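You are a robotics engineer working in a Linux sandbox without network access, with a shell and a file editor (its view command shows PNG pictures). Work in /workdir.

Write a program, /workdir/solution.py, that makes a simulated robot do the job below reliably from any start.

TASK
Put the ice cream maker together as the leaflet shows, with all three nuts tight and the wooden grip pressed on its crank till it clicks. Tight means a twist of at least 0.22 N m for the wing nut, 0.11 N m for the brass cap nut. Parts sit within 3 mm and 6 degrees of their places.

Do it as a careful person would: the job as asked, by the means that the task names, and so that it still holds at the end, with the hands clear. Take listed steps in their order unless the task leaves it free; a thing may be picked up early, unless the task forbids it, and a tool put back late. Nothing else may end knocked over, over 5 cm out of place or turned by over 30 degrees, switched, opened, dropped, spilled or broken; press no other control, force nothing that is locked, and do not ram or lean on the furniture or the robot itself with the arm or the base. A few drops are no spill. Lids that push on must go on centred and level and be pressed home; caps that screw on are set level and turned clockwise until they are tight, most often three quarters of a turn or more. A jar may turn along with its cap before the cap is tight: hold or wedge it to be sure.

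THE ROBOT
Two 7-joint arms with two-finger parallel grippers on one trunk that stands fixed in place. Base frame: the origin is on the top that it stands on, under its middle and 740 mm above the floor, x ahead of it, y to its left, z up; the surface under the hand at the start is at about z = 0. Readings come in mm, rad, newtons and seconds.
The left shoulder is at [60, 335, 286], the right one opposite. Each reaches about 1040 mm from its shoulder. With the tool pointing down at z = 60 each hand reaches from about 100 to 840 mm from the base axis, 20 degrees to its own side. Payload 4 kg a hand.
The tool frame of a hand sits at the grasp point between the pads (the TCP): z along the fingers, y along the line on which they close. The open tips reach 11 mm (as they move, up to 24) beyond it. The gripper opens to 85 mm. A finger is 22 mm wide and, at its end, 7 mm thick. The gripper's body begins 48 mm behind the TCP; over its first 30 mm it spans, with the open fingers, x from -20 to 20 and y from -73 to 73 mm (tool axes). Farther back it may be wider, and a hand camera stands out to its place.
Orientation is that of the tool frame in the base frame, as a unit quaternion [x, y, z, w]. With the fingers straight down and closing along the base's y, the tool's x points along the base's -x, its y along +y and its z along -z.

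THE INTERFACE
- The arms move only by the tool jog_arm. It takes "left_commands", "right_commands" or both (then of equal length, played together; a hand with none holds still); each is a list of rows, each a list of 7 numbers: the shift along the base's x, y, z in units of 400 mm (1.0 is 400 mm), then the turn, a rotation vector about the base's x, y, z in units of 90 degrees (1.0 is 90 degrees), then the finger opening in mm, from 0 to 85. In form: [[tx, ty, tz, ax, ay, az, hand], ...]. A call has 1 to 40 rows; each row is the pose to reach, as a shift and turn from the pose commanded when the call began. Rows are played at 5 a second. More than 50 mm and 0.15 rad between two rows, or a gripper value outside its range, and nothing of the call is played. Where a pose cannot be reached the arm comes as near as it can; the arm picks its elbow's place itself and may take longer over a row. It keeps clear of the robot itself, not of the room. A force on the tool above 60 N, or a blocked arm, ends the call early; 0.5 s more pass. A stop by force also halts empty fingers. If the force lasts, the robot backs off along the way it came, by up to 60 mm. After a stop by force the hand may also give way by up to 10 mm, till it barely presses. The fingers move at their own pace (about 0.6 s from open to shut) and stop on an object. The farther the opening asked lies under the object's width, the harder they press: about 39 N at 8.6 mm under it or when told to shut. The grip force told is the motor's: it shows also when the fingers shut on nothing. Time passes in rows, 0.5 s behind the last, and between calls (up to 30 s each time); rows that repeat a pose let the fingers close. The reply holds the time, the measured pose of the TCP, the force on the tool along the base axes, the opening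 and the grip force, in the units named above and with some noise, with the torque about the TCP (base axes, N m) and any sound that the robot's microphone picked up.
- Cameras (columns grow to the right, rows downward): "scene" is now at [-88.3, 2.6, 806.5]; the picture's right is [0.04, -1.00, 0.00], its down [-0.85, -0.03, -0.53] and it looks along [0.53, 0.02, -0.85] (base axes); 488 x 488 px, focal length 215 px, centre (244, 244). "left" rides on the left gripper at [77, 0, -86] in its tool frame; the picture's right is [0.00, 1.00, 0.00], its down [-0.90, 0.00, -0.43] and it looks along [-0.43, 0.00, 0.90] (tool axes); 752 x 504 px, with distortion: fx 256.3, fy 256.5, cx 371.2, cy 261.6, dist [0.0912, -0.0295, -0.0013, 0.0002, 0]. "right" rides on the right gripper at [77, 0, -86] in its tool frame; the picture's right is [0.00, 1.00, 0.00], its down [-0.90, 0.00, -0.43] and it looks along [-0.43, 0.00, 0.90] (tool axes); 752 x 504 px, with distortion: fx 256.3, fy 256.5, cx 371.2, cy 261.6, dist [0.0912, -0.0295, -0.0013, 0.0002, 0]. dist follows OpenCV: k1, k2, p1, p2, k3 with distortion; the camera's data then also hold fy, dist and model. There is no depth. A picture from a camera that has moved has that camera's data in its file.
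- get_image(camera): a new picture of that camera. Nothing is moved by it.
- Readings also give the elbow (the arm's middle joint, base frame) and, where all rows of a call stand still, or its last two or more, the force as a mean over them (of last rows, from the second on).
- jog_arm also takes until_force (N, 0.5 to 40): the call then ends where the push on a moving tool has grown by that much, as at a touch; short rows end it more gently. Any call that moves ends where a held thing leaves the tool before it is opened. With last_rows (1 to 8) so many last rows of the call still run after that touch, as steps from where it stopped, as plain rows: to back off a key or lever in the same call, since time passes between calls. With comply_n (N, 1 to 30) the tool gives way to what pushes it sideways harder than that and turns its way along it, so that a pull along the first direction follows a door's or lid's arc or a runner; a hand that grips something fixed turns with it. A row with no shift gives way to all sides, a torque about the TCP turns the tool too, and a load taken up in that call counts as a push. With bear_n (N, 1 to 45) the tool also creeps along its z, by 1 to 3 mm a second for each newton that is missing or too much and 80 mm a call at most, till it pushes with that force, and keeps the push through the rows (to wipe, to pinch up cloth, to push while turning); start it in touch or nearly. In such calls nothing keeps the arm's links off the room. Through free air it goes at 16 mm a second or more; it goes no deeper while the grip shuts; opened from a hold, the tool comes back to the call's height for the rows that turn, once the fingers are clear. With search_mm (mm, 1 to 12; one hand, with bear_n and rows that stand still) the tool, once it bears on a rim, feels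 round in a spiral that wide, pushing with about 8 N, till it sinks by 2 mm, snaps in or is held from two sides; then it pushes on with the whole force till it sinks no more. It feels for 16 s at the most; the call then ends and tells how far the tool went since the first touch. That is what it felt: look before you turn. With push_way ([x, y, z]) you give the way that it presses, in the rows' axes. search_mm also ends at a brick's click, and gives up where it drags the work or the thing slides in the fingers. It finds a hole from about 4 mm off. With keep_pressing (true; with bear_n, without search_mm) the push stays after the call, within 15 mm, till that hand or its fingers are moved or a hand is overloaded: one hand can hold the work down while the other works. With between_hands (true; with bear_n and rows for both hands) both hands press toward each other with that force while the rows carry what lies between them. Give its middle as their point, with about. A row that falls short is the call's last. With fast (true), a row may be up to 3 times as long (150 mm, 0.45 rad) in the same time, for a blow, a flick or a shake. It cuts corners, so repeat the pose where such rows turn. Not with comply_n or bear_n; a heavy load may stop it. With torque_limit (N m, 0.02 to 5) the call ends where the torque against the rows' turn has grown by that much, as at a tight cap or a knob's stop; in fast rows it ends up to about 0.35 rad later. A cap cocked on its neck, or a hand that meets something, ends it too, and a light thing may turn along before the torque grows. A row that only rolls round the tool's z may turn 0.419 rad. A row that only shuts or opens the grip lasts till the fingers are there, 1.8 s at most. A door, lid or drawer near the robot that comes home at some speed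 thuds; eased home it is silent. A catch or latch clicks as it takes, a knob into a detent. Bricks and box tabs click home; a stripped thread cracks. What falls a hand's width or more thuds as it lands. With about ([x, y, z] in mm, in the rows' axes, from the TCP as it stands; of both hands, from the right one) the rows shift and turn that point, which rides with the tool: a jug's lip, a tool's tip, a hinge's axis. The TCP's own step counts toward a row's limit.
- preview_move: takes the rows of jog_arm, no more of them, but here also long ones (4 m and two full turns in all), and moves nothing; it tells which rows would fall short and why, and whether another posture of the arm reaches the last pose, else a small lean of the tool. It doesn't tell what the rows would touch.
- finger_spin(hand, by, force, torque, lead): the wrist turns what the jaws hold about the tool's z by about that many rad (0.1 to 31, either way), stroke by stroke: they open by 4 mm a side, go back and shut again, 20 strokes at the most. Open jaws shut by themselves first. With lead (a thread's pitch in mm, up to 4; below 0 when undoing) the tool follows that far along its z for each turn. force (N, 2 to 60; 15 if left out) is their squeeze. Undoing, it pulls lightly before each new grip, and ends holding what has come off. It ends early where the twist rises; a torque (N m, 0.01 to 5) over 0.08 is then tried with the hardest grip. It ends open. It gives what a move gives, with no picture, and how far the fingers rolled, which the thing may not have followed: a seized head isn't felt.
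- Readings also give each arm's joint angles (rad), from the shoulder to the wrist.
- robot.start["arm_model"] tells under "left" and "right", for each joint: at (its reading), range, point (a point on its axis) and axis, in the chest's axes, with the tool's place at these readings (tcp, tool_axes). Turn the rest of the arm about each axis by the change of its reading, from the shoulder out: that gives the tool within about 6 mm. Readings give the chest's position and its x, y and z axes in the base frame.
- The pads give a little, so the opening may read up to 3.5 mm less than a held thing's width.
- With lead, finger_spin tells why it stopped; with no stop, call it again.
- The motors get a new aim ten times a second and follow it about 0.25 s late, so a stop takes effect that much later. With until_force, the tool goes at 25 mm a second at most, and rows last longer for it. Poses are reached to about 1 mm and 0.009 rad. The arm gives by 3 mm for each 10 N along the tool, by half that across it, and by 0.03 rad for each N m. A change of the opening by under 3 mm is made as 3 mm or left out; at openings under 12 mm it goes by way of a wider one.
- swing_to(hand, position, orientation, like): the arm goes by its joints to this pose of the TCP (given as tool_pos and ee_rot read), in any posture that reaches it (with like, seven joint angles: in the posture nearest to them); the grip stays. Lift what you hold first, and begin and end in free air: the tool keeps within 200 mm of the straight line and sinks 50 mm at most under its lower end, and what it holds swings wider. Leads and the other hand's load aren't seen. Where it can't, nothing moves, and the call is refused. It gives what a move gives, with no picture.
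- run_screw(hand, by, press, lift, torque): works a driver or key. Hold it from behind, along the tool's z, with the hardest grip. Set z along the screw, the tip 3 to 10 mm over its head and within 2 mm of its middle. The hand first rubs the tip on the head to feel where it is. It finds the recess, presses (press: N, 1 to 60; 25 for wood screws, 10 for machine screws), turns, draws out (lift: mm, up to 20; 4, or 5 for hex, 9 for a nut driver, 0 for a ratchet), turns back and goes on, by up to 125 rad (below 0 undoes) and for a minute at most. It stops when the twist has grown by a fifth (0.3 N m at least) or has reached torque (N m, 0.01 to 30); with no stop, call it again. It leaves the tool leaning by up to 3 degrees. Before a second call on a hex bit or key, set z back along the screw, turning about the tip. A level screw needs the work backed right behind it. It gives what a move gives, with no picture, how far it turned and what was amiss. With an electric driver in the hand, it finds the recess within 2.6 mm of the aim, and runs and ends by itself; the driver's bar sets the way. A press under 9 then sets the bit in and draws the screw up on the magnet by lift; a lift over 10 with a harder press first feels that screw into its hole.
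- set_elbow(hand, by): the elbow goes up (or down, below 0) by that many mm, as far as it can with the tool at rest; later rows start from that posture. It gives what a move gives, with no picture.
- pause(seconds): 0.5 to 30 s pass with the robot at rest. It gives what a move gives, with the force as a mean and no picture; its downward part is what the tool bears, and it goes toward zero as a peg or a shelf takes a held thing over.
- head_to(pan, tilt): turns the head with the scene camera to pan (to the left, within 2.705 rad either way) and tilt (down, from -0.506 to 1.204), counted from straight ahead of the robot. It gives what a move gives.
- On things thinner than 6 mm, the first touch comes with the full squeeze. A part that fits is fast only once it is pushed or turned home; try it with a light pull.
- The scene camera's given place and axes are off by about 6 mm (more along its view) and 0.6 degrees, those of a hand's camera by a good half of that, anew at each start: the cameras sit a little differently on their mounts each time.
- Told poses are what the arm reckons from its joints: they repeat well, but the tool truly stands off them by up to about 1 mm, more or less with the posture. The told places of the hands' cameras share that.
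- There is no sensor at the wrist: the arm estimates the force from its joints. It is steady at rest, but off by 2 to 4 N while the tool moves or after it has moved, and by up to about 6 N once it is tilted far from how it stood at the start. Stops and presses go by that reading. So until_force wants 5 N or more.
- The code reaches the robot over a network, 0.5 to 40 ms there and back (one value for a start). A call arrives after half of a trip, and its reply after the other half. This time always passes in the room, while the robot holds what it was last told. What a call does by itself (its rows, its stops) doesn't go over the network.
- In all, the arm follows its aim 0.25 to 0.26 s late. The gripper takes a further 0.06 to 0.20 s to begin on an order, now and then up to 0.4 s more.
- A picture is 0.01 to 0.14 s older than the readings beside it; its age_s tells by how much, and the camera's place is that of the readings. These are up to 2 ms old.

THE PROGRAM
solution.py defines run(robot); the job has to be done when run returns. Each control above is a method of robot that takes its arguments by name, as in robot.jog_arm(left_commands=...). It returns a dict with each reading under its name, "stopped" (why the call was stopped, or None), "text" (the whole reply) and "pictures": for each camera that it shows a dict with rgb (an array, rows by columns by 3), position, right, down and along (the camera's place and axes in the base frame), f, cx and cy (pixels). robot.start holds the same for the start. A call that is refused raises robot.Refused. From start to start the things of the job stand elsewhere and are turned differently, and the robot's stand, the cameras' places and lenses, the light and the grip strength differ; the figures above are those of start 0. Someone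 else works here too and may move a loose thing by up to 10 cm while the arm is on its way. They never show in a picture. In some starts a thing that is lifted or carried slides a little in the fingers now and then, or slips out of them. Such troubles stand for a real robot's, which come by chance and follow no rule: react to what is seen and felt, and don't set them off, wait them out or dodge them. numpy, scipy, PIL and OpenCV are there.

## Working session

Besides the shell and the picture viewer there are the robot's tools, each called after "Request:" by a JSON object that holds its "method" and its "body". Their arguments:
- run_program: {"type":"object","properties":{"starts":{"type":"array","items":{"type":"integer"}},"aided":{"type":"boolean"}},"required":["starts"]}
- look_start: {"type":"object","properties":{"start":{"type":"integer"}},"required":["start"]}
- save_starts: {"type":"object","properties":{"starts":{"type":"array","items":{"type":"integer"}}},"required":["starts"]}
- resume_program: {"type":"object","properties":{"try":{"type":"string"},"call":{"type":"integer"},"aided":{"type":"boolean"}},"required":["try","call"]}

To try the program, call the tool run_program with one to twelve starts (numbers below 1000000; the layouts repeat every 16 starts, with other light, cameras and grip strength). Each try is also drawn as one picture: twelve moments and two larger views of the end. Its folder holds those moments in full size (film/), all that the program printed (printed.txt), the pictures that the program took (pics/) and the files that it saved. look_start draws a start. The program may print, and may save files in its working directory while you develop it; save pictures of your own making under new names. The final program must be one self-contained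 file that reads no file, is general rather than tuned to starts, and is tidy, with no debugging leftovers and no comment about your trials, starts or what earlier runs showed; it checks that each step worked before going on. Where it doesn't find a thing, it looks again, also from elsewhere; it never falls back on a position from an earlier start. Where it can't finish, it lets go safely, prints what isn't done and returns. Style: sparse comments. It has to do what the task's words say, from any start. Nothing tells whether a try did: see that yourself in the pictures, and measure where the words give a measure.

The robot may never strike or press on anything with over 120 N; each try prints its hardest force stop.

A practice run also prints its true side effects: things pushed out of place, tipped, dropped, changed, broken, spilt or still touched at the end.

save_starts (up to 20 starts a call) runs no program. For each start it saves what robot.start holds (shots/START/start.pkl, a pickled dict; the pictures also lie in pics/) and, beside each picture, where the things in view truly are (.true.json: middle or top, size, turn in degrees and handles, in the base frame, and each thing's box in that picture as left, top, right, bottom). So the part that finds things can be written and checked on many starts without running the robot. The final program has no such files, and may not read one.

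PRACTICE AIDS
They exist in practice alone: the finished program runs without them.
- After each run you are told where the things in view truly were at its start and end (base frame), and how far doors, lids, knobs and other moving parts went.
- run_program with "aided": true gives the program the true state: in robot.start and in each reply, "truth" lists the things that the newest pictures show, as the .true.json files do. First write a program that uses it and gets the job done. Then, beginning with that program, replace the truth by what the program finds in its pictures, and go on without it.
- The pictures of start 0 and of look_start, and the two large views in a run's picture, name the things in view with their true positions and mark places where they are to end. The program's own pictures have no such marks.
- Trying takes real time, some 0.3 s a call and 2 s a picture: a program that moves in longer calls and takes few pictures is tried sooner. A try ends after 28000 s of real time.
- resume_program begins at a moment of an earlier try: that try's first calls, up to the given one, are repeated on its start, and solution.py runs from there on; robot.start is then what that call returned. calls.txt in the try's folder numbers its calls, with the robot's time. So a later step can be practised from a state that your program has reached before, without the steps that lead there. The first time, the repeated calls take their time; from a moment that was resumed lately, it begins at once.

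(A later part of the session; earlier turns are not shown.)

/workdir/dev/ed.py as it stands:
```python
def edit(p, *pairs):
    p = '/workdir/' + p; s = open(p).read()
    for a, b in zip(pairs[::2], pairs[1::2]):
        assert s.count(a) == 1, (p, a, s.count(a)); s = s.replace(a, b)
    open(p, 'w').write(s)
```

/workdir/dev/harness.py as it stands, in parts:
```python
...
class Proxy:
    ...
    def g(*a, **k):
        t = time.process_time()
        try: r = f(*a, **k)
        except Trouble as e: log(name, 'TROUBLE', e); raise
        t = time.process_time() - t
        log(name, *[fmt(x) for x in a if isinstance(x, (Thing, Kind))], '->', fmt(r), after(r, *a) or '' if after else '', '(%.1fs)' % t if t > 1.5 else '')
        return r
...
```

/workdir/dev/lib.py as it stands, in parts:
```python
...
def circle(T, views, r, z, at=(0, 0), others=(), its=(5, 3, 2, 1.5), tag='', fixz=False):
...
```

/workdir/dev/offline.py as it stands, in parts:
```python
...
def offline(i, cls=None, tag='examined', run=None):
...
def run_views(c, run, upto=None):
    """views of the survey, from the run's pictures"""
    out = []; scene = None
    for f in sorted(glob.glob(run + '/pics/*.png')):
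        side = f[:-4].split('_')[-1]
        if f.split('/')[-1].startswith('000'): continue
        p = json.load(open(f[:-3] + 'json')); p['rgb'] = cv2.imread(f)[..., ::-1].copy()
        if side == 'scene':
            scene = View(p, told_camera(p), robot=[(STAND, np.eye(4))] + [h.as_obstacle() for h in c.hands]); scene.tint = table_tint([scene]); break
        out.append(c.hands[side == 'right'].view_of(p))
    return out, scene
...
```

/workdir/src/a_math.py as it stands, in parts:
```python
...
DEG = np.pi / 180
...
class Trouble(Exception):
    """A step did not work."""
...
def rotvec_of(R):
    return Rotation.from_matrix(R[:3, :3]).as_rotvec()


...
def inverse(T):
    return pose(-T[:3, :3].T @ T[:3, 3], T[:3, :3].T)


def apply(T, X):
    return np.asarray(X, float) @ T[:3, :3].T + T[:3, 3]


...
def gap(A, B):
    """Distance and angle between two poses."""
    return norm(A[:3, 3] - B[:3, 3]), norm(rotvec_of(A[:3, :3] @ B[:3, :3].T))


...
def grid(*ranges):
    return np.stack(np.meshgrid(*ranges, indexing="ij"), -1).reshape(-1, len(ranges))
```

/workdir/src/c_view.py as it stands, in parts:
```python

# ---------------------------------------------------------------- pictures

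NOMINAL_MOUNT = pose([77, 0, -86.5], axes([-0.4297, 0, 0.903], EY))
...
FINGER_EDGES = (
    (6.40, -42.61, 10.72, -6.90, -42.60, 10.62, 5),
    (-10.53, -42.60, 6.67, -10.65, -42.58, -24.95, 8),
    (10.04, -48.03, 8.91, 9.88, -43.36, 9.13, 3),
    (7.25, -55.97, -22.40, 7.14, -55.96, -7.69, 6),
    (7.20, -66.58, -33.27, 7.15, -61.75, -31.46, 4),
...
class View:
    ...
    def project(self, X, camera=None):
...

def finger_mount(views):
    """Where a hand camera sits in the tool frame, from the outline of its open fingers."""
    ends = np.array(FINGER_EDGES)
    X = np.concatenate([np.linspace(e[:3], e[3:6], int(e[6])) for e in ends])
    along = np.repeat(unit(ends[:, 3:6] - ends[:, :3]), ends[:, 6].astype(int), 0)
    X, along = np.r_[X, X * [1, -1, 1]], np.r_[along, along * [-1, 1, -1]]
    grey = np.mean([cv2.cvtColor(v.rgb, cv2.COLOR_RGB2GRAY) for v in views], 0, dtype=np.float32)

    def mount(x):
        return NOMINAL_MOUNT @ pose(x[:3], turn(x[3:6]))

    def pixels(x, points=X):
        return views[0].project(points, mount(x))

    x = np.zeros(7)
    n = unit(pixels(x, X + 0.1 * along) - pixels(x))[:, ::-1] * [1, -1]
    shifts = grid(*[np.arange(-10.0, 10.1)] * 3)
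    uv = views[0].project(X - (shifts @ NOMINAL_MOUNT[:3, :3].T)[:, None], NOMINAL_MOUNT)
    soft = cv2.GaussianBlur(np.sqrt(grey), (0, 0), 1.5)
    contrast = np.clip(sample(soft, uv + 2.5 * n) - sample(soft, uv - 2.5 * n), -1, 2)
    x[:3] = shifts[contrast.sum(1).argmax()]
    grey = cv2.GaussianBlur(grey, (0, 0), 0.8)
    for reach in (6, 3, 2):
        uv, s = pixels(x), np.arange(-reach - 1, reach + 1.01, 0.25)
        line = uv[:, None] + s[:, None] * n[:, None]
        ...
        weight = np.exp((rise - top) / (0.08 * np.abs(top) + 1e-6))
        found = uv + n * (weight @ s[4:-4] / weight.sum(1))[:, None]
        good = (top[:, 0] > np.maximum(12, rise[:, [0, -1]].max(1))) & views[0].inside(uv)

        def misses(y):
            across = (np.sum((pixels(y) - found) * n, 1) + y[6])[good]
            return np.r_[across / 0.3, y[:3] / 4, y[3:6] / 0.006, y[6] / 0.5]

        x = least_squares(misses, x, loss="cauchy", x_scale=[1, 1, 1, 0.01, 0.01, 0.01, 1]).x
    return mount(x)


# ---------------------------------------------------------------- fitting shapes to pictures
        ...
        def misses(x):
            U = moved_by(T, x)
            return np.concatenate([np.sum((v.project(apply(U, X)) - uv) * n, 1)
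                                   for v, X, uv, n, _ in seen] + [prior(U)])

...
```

```bash
cd /workdir; cat dev/lg.sh; grep -v "^.\{8,12\}      \(jog\|swing\|finger\)" runs/060_start207/log.txt | cut -c1-190 | head -120
```

```text
#!/bin/sh
# lg.sh run [from_call to_call] : compact log
R=$(ls -d /workdir/runs/$1* | tail -1)
awk -v a=${2:-0} -v b=${3:-99999} '$1+0>=a && $1+0<=b' $R/log.txt | sed -e "s/(right hand): the force on the tool changed by as much as was asked.*/TOUCH/; s/(left hand): the force on the tool changed by as much as was asked.*/TOUCH/; s/{'until_force': \(.\)}/uf\1/; s/  */ /g; s/ z\[ *-*0\.0* *-*0\.0* *1\.0* *\]//; s/, 'push_way': \[0, 0, -1\]//; s/{'by.*'lead': [0-9.]*}//; s/the twist at the wrist rose to the torque asked for/TWIST/; s/'fingers rolled'/rolled/" | grep -v -E "${X:-^$}" | cut -c1-${W:-170}
  0    0s ===== 0 finding the parts
 28   76s survey -> [7]  (36.1s)
 31  119s study pail -> [1] [381.7 -99.7   0.2] z[-0.001  0.002  1.   ] yaw 135.1 like 0.81 
 34  122s study pail -> [2] [ 381.7 -100.     0.2] z[-0.     0.002  1.   ] yaw 135.1 like 0.81 0.86 
 34  122s STATE s0 call 34
 34  122s ===== 1 putting the can in
 38  127s study can -> [1] [160.6   8.3   5.4] z[-0.062 -0.089  0.994] yaw -42.7 like 0.90 
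 43  140s study can -> [2] [160.7   8.6   5.4] z[-0.063 -0.086  0.994] yaw -42.8 like 0.90 0.80 
 43  140s plan can -> [5] left cost 0.1 lean 6/-1 pinch [ 49.3   0.  135. ] w2 at [ 0.   0.  12.8] final 
 53  167s study can -> [1] [163.3  19.3  14.9] z[-0.081 -0.111  0.991] yaw -42.7 like 0.25 0.36 0.80 
 57  171s close_in can -> True low 7.8 
 62  177s check_hold -> . can pinch at [ 7.3 -1.9 13.2] axis [ 0.067  0.006 -0.998] w 3.0 sup 0.79 
 62  177s pick can -> True  (1.7s)
 68  191s check_hold -> . can pinch at [ 6.9 -2.7 13.2] axis [ 0.064 -0.003 -0.998] w 3.0 sup 0.83 
 68  191s locate pail -> True [ 389.9 -105.7    0.1] z[0.002 0.001 1.   ] yaw -44.4 sup 0.80 like 0.77 
 68  191s find_pail -> None [ 389.9 -105.7    0.1] z[0.002 0.001 1.   ] yaw -44.4 
 77  210s check_hold -> . can pinch at [ 6.4 -3.7 12.9] axis [ 0.06  -0.012 -0.998] w 3.0 sup 0.92 
 95  229s check_hold -> . can pinch at [ 6.3 -4.2 13. ] axis [ 0.071 -0.015 -0.997] w 3.0 sup 0.91 
111  247s check_hold -> . can pinch at [ 6.2 -4.3 13.1] axis [ 0.078 -0.016 -0.997] w 3.0 sup 0.89 
127  264s check_hold -> . can pinch at [ 6.2 -4.3 13.1] axis [ 0.085 -0.016 -0.996] w 3.0 sup 0.90 
144  286s check_hold -> . can pinch at [ 6.2 -4.3 13.1] axis [ 0.095 -0.014 -0.995] w 3.0 sup 0.90 
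160  303s check_hold -> . can pinch at [ 6.2 -4.4 13. ] axis [ 0.108 -0.013 -0.994] w 3.0 sup 0.90 
166  310s feed TROUBLE the can does not go in
166  310s !!!!! TROUBLE the can does not go in
169  312s check_hold -> . can pinch at [ 6.1 -4.4 13. ] axis [ 0.11  -0.012 -0.994] w 3.0 sup 0.87 
175  332s check_hold -> . can pinch at [ 6.3 -4.3 13. ] axis [ 0.108 -0.009 -0.994] w 3.0 sup 0.91 
180  340s free -> None  
180  340s free -> None  
185  346s study pail -> [1] [372.  -94.3   0.3] z[ 0.002 -0.003  1.   ] yaw -44.4 like 0.84 (2.4s)
188  360s study pail -> [1] [ 389.3 -106.2    0.1] z[-0.001 -0.001  1.   ] yaw -44.5 like 0.34 0.63 
191  372s study pail -> [2] [ 384.6 -102.1    0.1] z[-0.001  0.     1.   ] yaw -44.6 like 0.61 0.41 
191  372s locate pail -> True [373.1 -92.9   0.1] z[0.001 0.002 1.   ] yaw -44.3 sup 0.80 like 0.74 
191  372s find_pail -> None [373.1 -92.9   0.1] z[0.001 0.002 1.   ] yaw -44.3 
195  381s study can -> [1] [-14.8 -89.2  10.3] z[0.196 0.065 0.978] yaw -0.5 like 0.46 
199  386s study can -> [1] [-177.5 -224.3    4.3] z[0.084 0.015 0.996] yaw -0.2 like 0.11 0.52 
204  400s study can -> () [-177.5 -224.3    4.3] z[0.084 0.015 0.996] yaw -0.2 like 0.52 0.01 
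223  458s SWING [0.756, -0.023, -0.305, 1.803, 0.129, 1.468, -2.239] [1.08, -0.03, 0.0, 1.82, 0.14, 1.47, -2.26] [220. 120. 335.]
231  485s survey -> [7]  (9.6s)
234  505s study can -> [1] [209.2  87.    8.1] z[-0.     0.001  1.   ] yaw -138.9 like 0.51 
237  515s study can -> [2] [208.5  93.6   8.2] z[ 0.001 -0.003  1.   ] yaw -138.9 like 0.78 0.36 
237  515s plan can -> [5] right cost 0.1 lean 0/0 pinch [-47.6  12.8 135. ] w2 at [ 0.   0.  12.8] final 
243  528s study can -> [3] [204.7  88.    8.1] z[ 0.002 -0.002  1.   ] yaw -138.9 like 0.60 0.43 0.60 
247  532s close_in can -> True low -0.3 
252  538s check_hold -> . can pinch at [ 0.   0.6 12.7] axis [ 0.002 -0.009 -1.   ] w 3.0 sup 0.95 
252  538s pick can -> True  
258  547s check_hold -> . can pinch at [ 0.2  0.8 12.7] axis [ 0.005 -0.008 -1.   ] w 3.0 sup 0.93 
258  547s locate pail -> True [382.  -99.4   0. ] z[-0.001  0.     1.   ] yaw -45.0 sup 0.95 like 0.87 
258  547s find_pail -> None [382.  -99.4   0. ] z[-0.001  0.     1.   ] yaw -45.0 
264  567s feed -> [382.  -99.4  16. ] z[-0.001  0.     1.   ] yaw -165.0 held at [382.1 -98.8  15.7] z[ 0.002 -0.002  1.   ] yaw -164.8 
268  570s locate can -> True [382.9 -98.6  16. ] z[-0.001 -0.001  1.   ] yaw -164.8 sup 0.94 like 0.86 
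268  570s STATE s1 call 268
268  570s ===== 2 putting the dasher in
272  575s study dasher -> [1] [374.5 111.7  33.3] z[ 0.582 -0.813 -0.002] yaw 35.5 like 0.77 
277  585s study dasher -> [2] [374.4 111.3  33.4] z[ 0.583 -0.813 -0.003] yaw 35.4 like 0.77 0.69 
277  585s plan dasher -> [5] left cost 16.1 lean 33/-30 pinch [  0.   0. 136.] w10 at [ 0.   0.  12.9] [226.8 205.   41. ] z[-0.259 -0.966  0.   ] yaw -15.0 
284  618s study dasher -> [1] [366.1 115.5  41.7] z[ 0.585 -0.811 -0.006] yaw 35.5 like 0.16 0.18 0.72 
288  623s close_in dasher -> True low 6.0 
290  627s pick dasher -> False  (2.9s)
295  636s study dasher -> [1] [383.7 123.8  44.8] z[ 0.511 -0.851 -0.121] yaw 23.0 like 0.80 (1.9s)
298  648s study dasher -> [1] [378.4 107.4  43.5] z[ 0.518 -0.849 -0.106] yaw 24.5 like 0.12 0.76 (3.2s)
301  661s study dasher -> [1] [386.1 121.3  44.9] z[ 0.514 -0.849 -0.121] yaw 23.1 like 0.10 0.73 (2.9s)
304  669s study dasher -> [1] [376.7 117.8  47.8] z[ 0.506 -0.848 -0.157] yaw 19.7 like 0.24 0.68 (2.5s)
307  677s study dasher -> [2] [378.8 119.3  54.3] z[ 0.487 -0.85  -0.202] yaw 16.8 like 0.64 0.27 
307  677s plan dasher -> None BLOCKED 
307  677s push_plan dasher -> None  
310  681s study cap nut -> [1] [478.4  72.6   0.9] z[ 0.072 -0.01   0.997] yaw -51.0 like 0.82 
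315  688s study cap nut -> [2] [469.1  74.7   0. ] z[0. 0. 1.] yaw -50.8 like 0.30 0.87 (2.4s)
315  688s plan cap nut -> [5] right cost 4.0 lean 0/0 pinch [ 0.  0. 10.] w24 at [ 0.  0. 18.] [200. 150.   8.] z[0. 0. 1.] yaw 0.0 
323  717s study cap nut -> [3] [472.4  66.3   0. ] z[0. 0. 1.] yaw -50.8 like 0.37 0.31 0.77 (3.3s)
326  722s pick cap nut -> False  (4.6s)
332  736s study cap nut -> [1] [472.1  66.7   0. ] z[ 0. -0.  1.] yaw -50.2 like 0.81 
337  749s study cap nut -> [2] [472.   66.4   0. ] z[0.001 0.    1.   ] yaw -50.2 like 0.78 0.81 (2.4s)
337  749s plan cap nut -> [5] right cost 5.2 lean 15/-0 pinch [ 0.  0. 10.] w24 at [ 0.  0. 18.] [ 620. -420.    0.] z[0. 0. 1.] yaw 135.0 
346  769s close_in cap nut -> True low 0.0 
351  776s check_hold -> . cap nut pinch at [-0.   0.  18.5] axis [ 0.252 -0.    -0.968] w 23.6 sup 0.88 
351  776s pick cap nut -> True  
356  786s check_hold -> . cap nut pinch at [-0.  -0.  18.4] axis [ 0.252  0.    -0.968] w 23.6 sup 0.90 
367  805s study dasher -> [1] [384.8 115.6  49.4] z[ 0.486 -0.859 -0.159] yaw 19.1 like 0.64 
372  818s study dasher -> [2] [381.8 114.9  44.1] z[ 0.511 -0.852 -0.112] yaw 23.6 like 0.69 0.76 
372  818s plan dasher -> None BLOCKED 
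372  818s push_plan dasher -> None  
377  829s study wing nut -> [1] [544.1  57.3   8.6] z[ 0.586  0.81  -0.   ] yaw 144.1 like 0.82 
382  838s study wing nut -> [2] [543.8  57.3   8.5] z[ 0.584  0.811 -0.   ] yaw 144.2 like 0.82 0.81 (1.6s)
382  838s plan wing nut -> [5] left cost 5.4 lean 30/-0 pinch [ 0.  0. 17.] w38 at [ 3.5  0.  18.6] [200. 135.   8.] z[0. 0. 1.] yaw 180.0 
389  869s study wing nut -> [1] [541.9  65.3   8.6] z[ 0.577  0.817 -0.   ] yaw 144.8 like 0.17 0.34 0.64 (2.8s)
395  875s close_in wing nut -> True low 0.1 
399  883s pick wing nut -> False  (3.3s)
403  894s study wing nut -> [1] [548.6  34.    8.5] z[0.576 0.817 0.   ] yaw 144.8 like 0.88 
407  899s study wing nut -> [2] [547.5  35.    8.5] z[0.596 0.803 0.   ] yaw 143.4 like 0.72 0.79 (1.6s)
407  899s plan wing nut -> [5] left cost 6.8 lean 45/-0 pinch [ 0.  0. 17.] w38 at [-6.5  0.  18.6] [200.  45.   8.] z[0. 0. 1.] yaw 180.0 
418  912s close_in wing nut -> True low 0.0 
424  920s check_hold -> . wing nut pinch at [-18.3  -0.1  32.7] axis [-0.708 -0.001 -0.706] w 38.8 sup 0.57 
424  920s pick wing nut -> True  
430  931s check_hold -> . wing nut pinch at [-28.5  -0.5  44.5] axis [-0.588 -0.005 -0.809] w 38.8 sup 0.66 
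440  946s study dasher -> [1] [388.1 116.7  51.3] z[ 0.518 -0.849 -0.105] yaw 24.5 like 0.72 
444  956s study dasher -> [1] [371.5 117.1  37.5] z[ 0.528 -0.848 -0.042] yaw 29.0 like 0.07 0.72 
447  964s study dasher -> [1] [372.2 120.6  36.5] z[ 0.577 -0.816 -0.035] yaw 32.9 like 0.26 0.88 
452  989s study dasher -> [2] [371.3 119.9  33.1] z[ 0.578 -0.816 -0.001] yaw 35.3 like 0.81 0.52 
452  989s plan dasher -> [5] left cost 17.4 lean 30/30 pinch [  0.   0. 136.] w10 at [ 0.  -0.  12.9] [ 200.  -253.5   33. ] z[0. 1. 0.] yaw 180.0 
459 1013s study dasher -> [1] [388.2 116.7  46.6] z[ 0.546 -0.836 -0.061] yaw 29.2 like 0.52 0.22 0.55 
463 1017s study dasher -> [2] [395.5 114.   53.8] z[ 0.5   -0.856 -0.129] yaw 21.8 like 0.66 0.65 
463 1017s pick dasher -> False  (1.8s)
469 1029s study dasher -> [1] [374.9 108.7  51.6] z[ 0.517 -0.85  -0.103] yaw 24.9 like 0.80 
472 1042s study dasher -> [1] [383.  123.4  44.7] z[ 0.516 -0.849 -0.116] yaw 23.8 like 0.08 0.78 (1.9s)
475 1049s study dasher -> [2] [373.  121.1  41.2] z[ 0.525 -0.846 -0.089] yaw 25.9 like 0.20 0.79 
475 1049s plan dasher -> None BLOCKED 
475 1049s push_plan dasher -> None  
480 1063s study grip -> [1] [544.6  -9.6   9.5] z[ 0.769 -0.56   0.309] yaw 53.9 like 0.88 
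484 1069s study grip -> [2] [544.   -9.2  10. ] z[ 0.808 -0.583  0.088] yaw 54.2 like 0.86 0.79 
484 1069s plan grip -> [5] right cost 5.8 lean 25/0 pinch [ 0.  0. 38.] w26 at [ 0.   0.  17.3] [635. -30.   0.] z[0. 0. 1.] yaw 165.0 
492 1094s study grip -> [3] [542.7  -7.2  10. ] z[ 0.794 -0.602  0.087] yaw 52.9 like 0.78 0.74 0.51 (2.0s)
495 1098s close_in grip -> True low 0.0 
500 1104s check_hold -> . grip pinch at [ 0.7  0.  16.6] axis [ 0.868 -0.008 -0.497] w 25.8 sup 0.89 
500 1104s pick grip -> True  (2.7s)
505 1118s check_hold -> . grip pinch at [ 0.6  0.  16.6] axis [ 0.864 -0.007 -0.503] w 25.8 sup 0.91 
516 1142s study dasher -> [1] [382.5 114.8  44.9] z[ 0.506 -0.854 -0.121] yaw 22.6 like 0.68 
521 1155s study dasher -> [2] [381.8 115.1  44. ] z[ 0.51  -0.853 -0.112] yaw 23.5 like 0.69 0.75 
521 1155s plan dasher -> None BLOCKED 
521 1155s push_plan dasher -> None  
521 1155s !!!!! TROUBLE no way to take hold of the dasher
```

View /workdir/runs/060_start207/film.png

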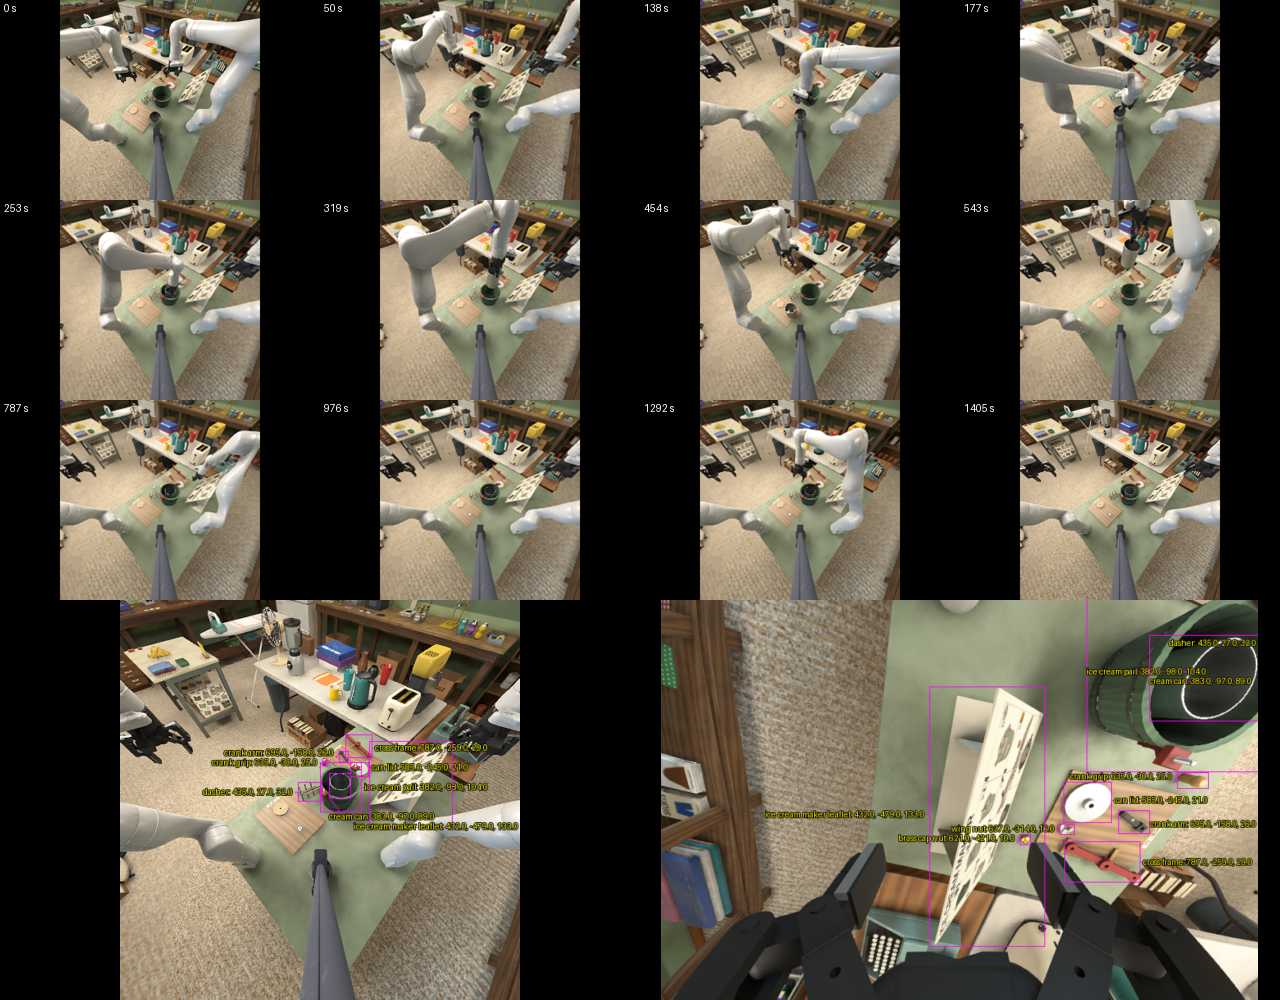

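```bash
cd /workdir && cat > /tmp/t11.py <<'E'
exec(open('/workdir/dev/offline.py').read())
import os
for f in sorted(glob.glob('/workdir/runs/0[456]*/state_s0.pkl')):
    s=pickle.load(open(f,'rb')); print(f.split('/')[-2], *['%s %s'%((h[1][:3,3]-NOMINAL_MOUNT[:3,3]).round(1),(rotvec_of(inverse(NOMINAL_MOUNT)@h[1])/DEG).round(2)) for h in s['hands']])
run='/workdir/runs/060_start207'; c=offline(31,Job,'s0',run); views,scene=run_views(c,run)
ims=[]
for vs in (views[3:],views[:3]):
    grey = np.mean([cv2.cvtColor(v.rgb, cv2.COLOR_RGB2GRAY) for v in vs], 0, dtype=np.float32)
    im=cv2.resize(cv2.cvtColor(np.uint8(np.sqrt(grey/255)*255),cv2.COLOR_GRAY2BGR),None,fx=2,fy=2,interpolation=cv2.INTER_CUBIC)
    ends = np.array(FINGER_EDGES)
    X = np.concatenate([np.linspace(e[:3], e[3:6], int(e[6])) for e in ends]); X=np.r_[X, X * [1, -1, 1]]
    for u in vs[0].project(apply(vs[0].tool,X)): cv2.circle(im,tuple((u*2+.5).round().astype(int).tolist()),2,(0,0,255),-1)
    ims.append(im[540:])
cv2.imwrite('/tmp/m.png',np.vstack(ims))
E
python3 /tmp/t11.py
```

```text
043_start16 [-2.9  3.9  9.7] [-0.02  0.02 -0.49] [3.4 1.3 0.9] [-0.11  0.02  0.2 ]
043_start17 [-4.  -1.3  0.6] [-0.07  0.08  0.3 ] [-1.6 -3.3  0.9] [-0.09  0.15  0.01]
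043_start18 [ 3.2  1.7 -2.5] [ 0.23 -0.16 -0.12] [-1.6 -3.  -3.2] [ 0.07  0.15 -0.21]
043_start19 [ 2.4  1.1 -4.4] [0.37 0.22 0.12] [ 4.1  1.6 -6.9] [-0.13 -0.44 -0.01]
043_start20 [-1.1 -4.   6.2] [ 0.14 -0.02 -0.31] [-1.4  2.4  0.8] [-0.29 -0.17  0.14]
043_start26 [ 1.  -0.5 -4.6] [ 0.06 -0.28 -0.39] [ 2.6 -1.6 -1.8] [0.2  0.02 0.15]
044_start20 [-1.1 -4.   6.2] [ 0.15 -0.03 -0.3 ] [-1.4  2.3  0.7] [-0.26 -0.13  0.11]
044_start25 [ 0.2  1.8 -0.2] [ 0.26 -0.23 -0.22] [-5.1 -1.4  3.5] [-0.38 -0.15  0.18]
044_start31 [-3.5  0.8  0.8] [-0.17 -0.26  0.45] [-0.7  0.1 -8.1] [0.03 0.19 0.1 ]
056_start101 [-2.5 -3.8  1.6] [ 0.   -0.04 -0.29] [-1.1  1.6 -3.8] [-0.11  0.24 -0.08]
056_start102 [ 0.4 -1.4  4.6] [-0.22  0.09  0.09] [-4.9 -1.7  6.6] [-0.16  0.14 -0.05]
056_start103 [-5.2  1.5  3.4] [-0.14  0.02  0.21] [-2.1  0.6  4.9] [ 0.17 -0.16 -0.25]
056_start104 [ 1.1 -0.6 -0.3] [-0.19  0.19 -0.25] [ 1.5 -1.9 -6.9] [ 0.06 -0.37  0.18]
056_start107 [ 0.4 -4.   2. ] [-0.18  0.35  0.07] [1.6 1.3 0.9] [-0.04  0.01  0.17]
056_start108 [-1.9 -0.2 -1.1] [-0.46 -0.1   0.08] [ 1.5  1.5 -4.6] [-0.48 -0.03  0.1 ]
057_start113 [-0.5 -0.8 -2.6] [-0.33 -0.17 -0.05] [ 0.1 -0.  -0.3] [-0.07 -0.59 -0.11]
057_start114 [1.1 1.3 1.4] [0.46 0.65 0.19] [-2.4  1.1  4.3] [ 0.13  0.18 -0.33]
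057_start119 [-0.7  0.9 -0.3] [-0.23  0.19 -0.23] [ 0.6 -1.8 -1.7] [-0.15  0.08 -0.03]
057_start123 [0.2 1.3 6.6] [-0.37 -0.14  0.19] [ 0.1 -1.6  1.9] [ 0.25 -0.05 -0.17]
057_start125 [-0.9  0.8 -1.5] [-0.2  -0.08  0.14] [ 1.2  1.2 -2.5] [-0.2   0.15  0.08]
057_start126 [ 2.8  2.7 -5. ] [-0.22 -0.17  0.03] [ 2.7 -0.5 -5.6] [ 0.15 -0.28  0.36]
059_start129 [3.1 2.4 3.4] [ 0.28 -0.05 -0.12] [ 0.5  1.  -8.5] [-0.14 -0.23  0.09]
059_start131 [ 4.5  2.7 -4.2] [-0.13  0.04  0.01] [0.3 1.3 4. ] [-0.4  -0.34  0.28]
059_start133 [-3.1  0.3  3.2] [-0.39 -0.15 -0.05] [-0.6 -2.8 -2.1] [-0.02  0.27 -0.02]
059_start134 [ 2.2  1.  -5.9] [-0.01  0.16 -0.41] [-0.6 -1.2  0.8] [-0.09  0.07 -0.42]
059_start136 [ 0.4 -0.3 -2.2] [-0.04 -0.02  0.15] [-0.5  0.3  2.5] [-0.11 -0.06 -0.01]
059_start138 [-0.3 -3.9  2.6] [-0.15  0.07 -0.12] [-2.  -1.   0.6] [ 0.22 -0.08  0.2 ]
060_start196 [1.7 1.2 2.5] [ 0.15 -0.07  0.11] [-1.1 -0.6  5.7] [-0.06  0.31 -0.12]
060_start201 [-3.6 -2.4 -0.3] [0.21 0.14 0.39] [-5.2 -2.6  3.8] [-0.12  0.32  0.08]
060_start202 [ 2.1 -1.1 -5.1] [-0.35 -0.04 -0.17] [ 3.8 -0.9 -2.4] [-0.07  0.07  0.25]
060_start207 [-0.6 -5.5  5.6] [-0.03  0.04 -0.28] [ 0.8  0.1 -1.8] [ 0.3  -0.2   0.28]
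060_start208 [ 0.8 -0.8 -0.9] [-0.09  0.11 -0.2 ] [-4.3  0.8  4.4] [ 0.08 -0.34 -0.26]
060_start211 [-1.9  0.8 -0.9] [ 0.23  0.34 -0.08] [-0.7  0.7  8.5] [-0.1  -0.   -0.53]
```

View /tmp/m.png

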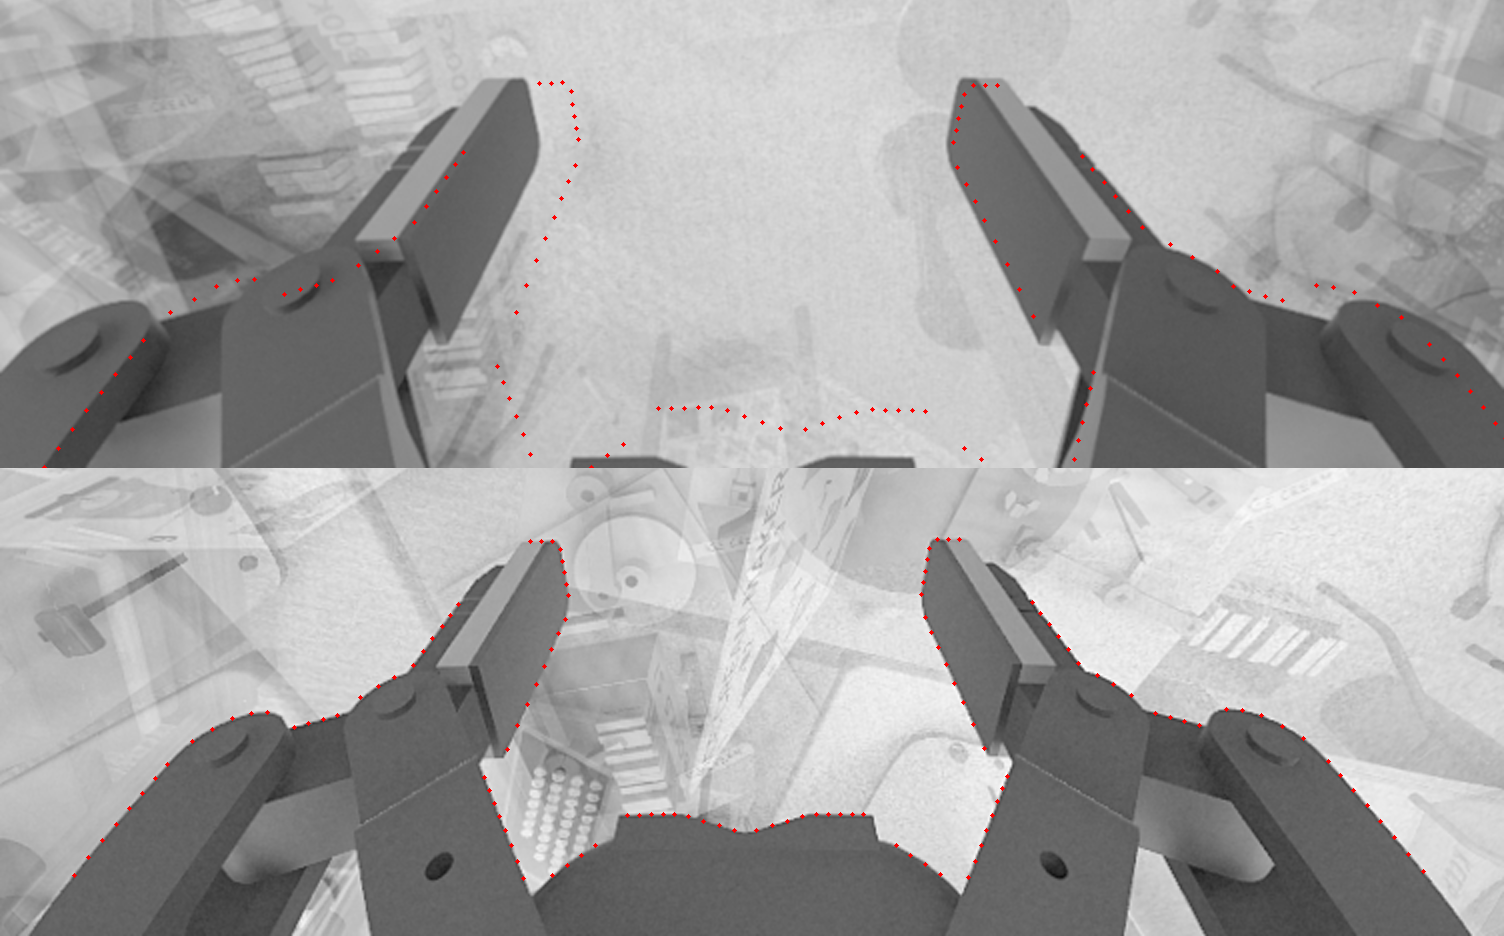

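```bash
cd /workdir && python3 - <<'E'
exec(open('dev/ed.py').read())
edit('src/c_view.py', "shifts = grid(*[np.arange(-10.0, 10.1)] * 3)", "shifts = grid(np.arange(-12.0, 12.1), np.arange(-12.0, 12.1), np.arange(-22.0, 22.1))",
 "y[:3] / 4, y[3:6] / 0.006", "y[:3] / 6, y[3:6] / 0.006",
 '''x_scale=[1, 1, 1, 0.01, 0.01, 0.01, 1]).x
    return mount(x)''', '''x_scale=[1, 1, 1, 0.01, 0.01, 0.01, 1]).x
    if np.sum(np.abs(misses(x)[:-7]) < 3) < 0.45 * len(X):
        raise Trouble("the fingers are not to be made out in the pictures")
    return mount(x)''')
E
cat > /tmp/t12.py <<'E'
exec(open('/workdir/dev/offline.py').read())
src=open('/workdir/src/c_view.py').read(); a=src.index('def finger_mount'); b=src.index('# ------',a)
exec(src[a:b].replace('    if np.sum(np.abs(misses','    global Q; Q=np.sum(np.abs(misses(x)[:-7]) < 3)/len(X)\n    if 0 and np.sum(np.abs(misses'))
for f in sorted(glob.glob('/workdir/runs/0[56]*/state_s0.pkl')):
    run=f[:-13]; c=offline(int(run.split('start')[1]),Job,'s0',run); views,scene=run_views(c,run); o=''
    sides=[g[:-4].split('_')[-1] for g in sorted(glob.glob(run+'/pics/*.png')) if '/000' not in g][:len(views)]
    for h in c.hands:
        M=finger_mount([v for v,s in zip(views,sides) if s==h.side]); o+=' %s q%.2f d%.2f'%((inverse(NOMINAL_MOUNT)@M)[:3,3].round(1),Q,gap(M,h.mount)[0])
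    print(run[-12:],o)
E
python3 /tmp/t12.py
```

```text
056_start101  [-3.8  1.6  2.5] q0.98 d0.00 [ 1.6  2.6 -3. ] q0.99 d0.00
056_start102  [-1.4 -2.3  4. ] q0.92 d0.00 [-1.7  1.6  8.1] q0.84 d0.00
056_start103  [1.5 3.3 5.3] q0.95 d0.00 [ 0.6 -0.2  5.3] q0.83 d0.00
056_start104  [-0.6 -0.9 -0.7] q0.98 d0.00 [-1.9  1.6 -6.9] q0.99 d0.00
056_start107  [-4.  -1.2  1.7] q0.97 d0.00 [ 1.3 -1.8  0.1] q0.98 d0.00
056_start108  [-0.2  2.2 -0.2] q0.97 d0.00 [ 1.5  0.7 -4.8] q0.98 d0.00
057_start113  [-0.8  1.6 -2.1] q0.96 d0.00 [-0.  -0.  -0.3] q0.98 d0.00
057_start114  [ 1.3 -1.6  0.8] q0.96 d0.00 [1.1 0.3 4.9] q0.94 d0.00
057_start119  [0.9 0.8 0. ] q0.99 d0.00 [-1.8  0.2 -1.8] q0.99 d0.00
057_start123  [ 1.3 -3.   5.9] q0.87 d0.00 [-1.6 -0.9  1.6] q0.90 d0.00
057_start125  [ 0.8  1.4 -1. ] q0.97 d0.00 [ 1.2 -0.  -2.8] q0.99 d0.00
057_start126  [ 2.7 -0.4 -5.7] q0.97 d0.00 [-0.5 -0.1 -6.2] q1.00 d0.00
059_start129  [ 2.4 -4.2  1.8] q0.90 d0.00 [ 1.   3.2 -7.9] q0.99 d0.00
059_start131  [ 2.7 -2.2 -5.7] q0.99 d0.00 [ 1.3 -1.9  3.5] q0.90 d0.00
059_start133  [0.3 1.4 4.2] q0.98 d0.00 [-2.8  1.4 -1.7] q0.98 d0.00
059_start134  [ 1.   0.6 -6.3] q0.96 d0.00 [-1.2  0.2  1. ] q0.99 d0.00
059_start136  [-0.3  0.6 -2.2] q0.98 d0.00 [ 0.3 -0.6  2.5] q0.99 d0.00
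059_start138  [-3.9 -0.8  2.5] q0.98 d0.00 [-1.   1.5  1.4] q0.98 d0.00
060_start196  [ 1.2 -2.6  1.6] q0.98 d0.00 [-0.6 -1.4  5.6] q0.83 d0.00
060_start201  [-2.4  3.4  1.2] q0.98 d0.00 [-2.6  3.1  5.7] q0.97 d0.00
060_start202  [-1.1  0.3 -5.5] q0.96 d0.00 [-0.9 -2.4 -3.7] q0.98 d0.00
060_start207  [ 0.2  1.3 14.2] q0.65 d11.03 [ 0.1  0.1 -2. ] q0.99 d0.00
060_start208  [-0.8 -0.4 -1.2] q0.98 d0.00 [0.8 2.  5.8] q0.94 d0.00
060_start211  [ 0.8  2.1 -0. ] q0.97 d0.00 [ 0.7 -3.1  8. ] q0.77 d0.00
```

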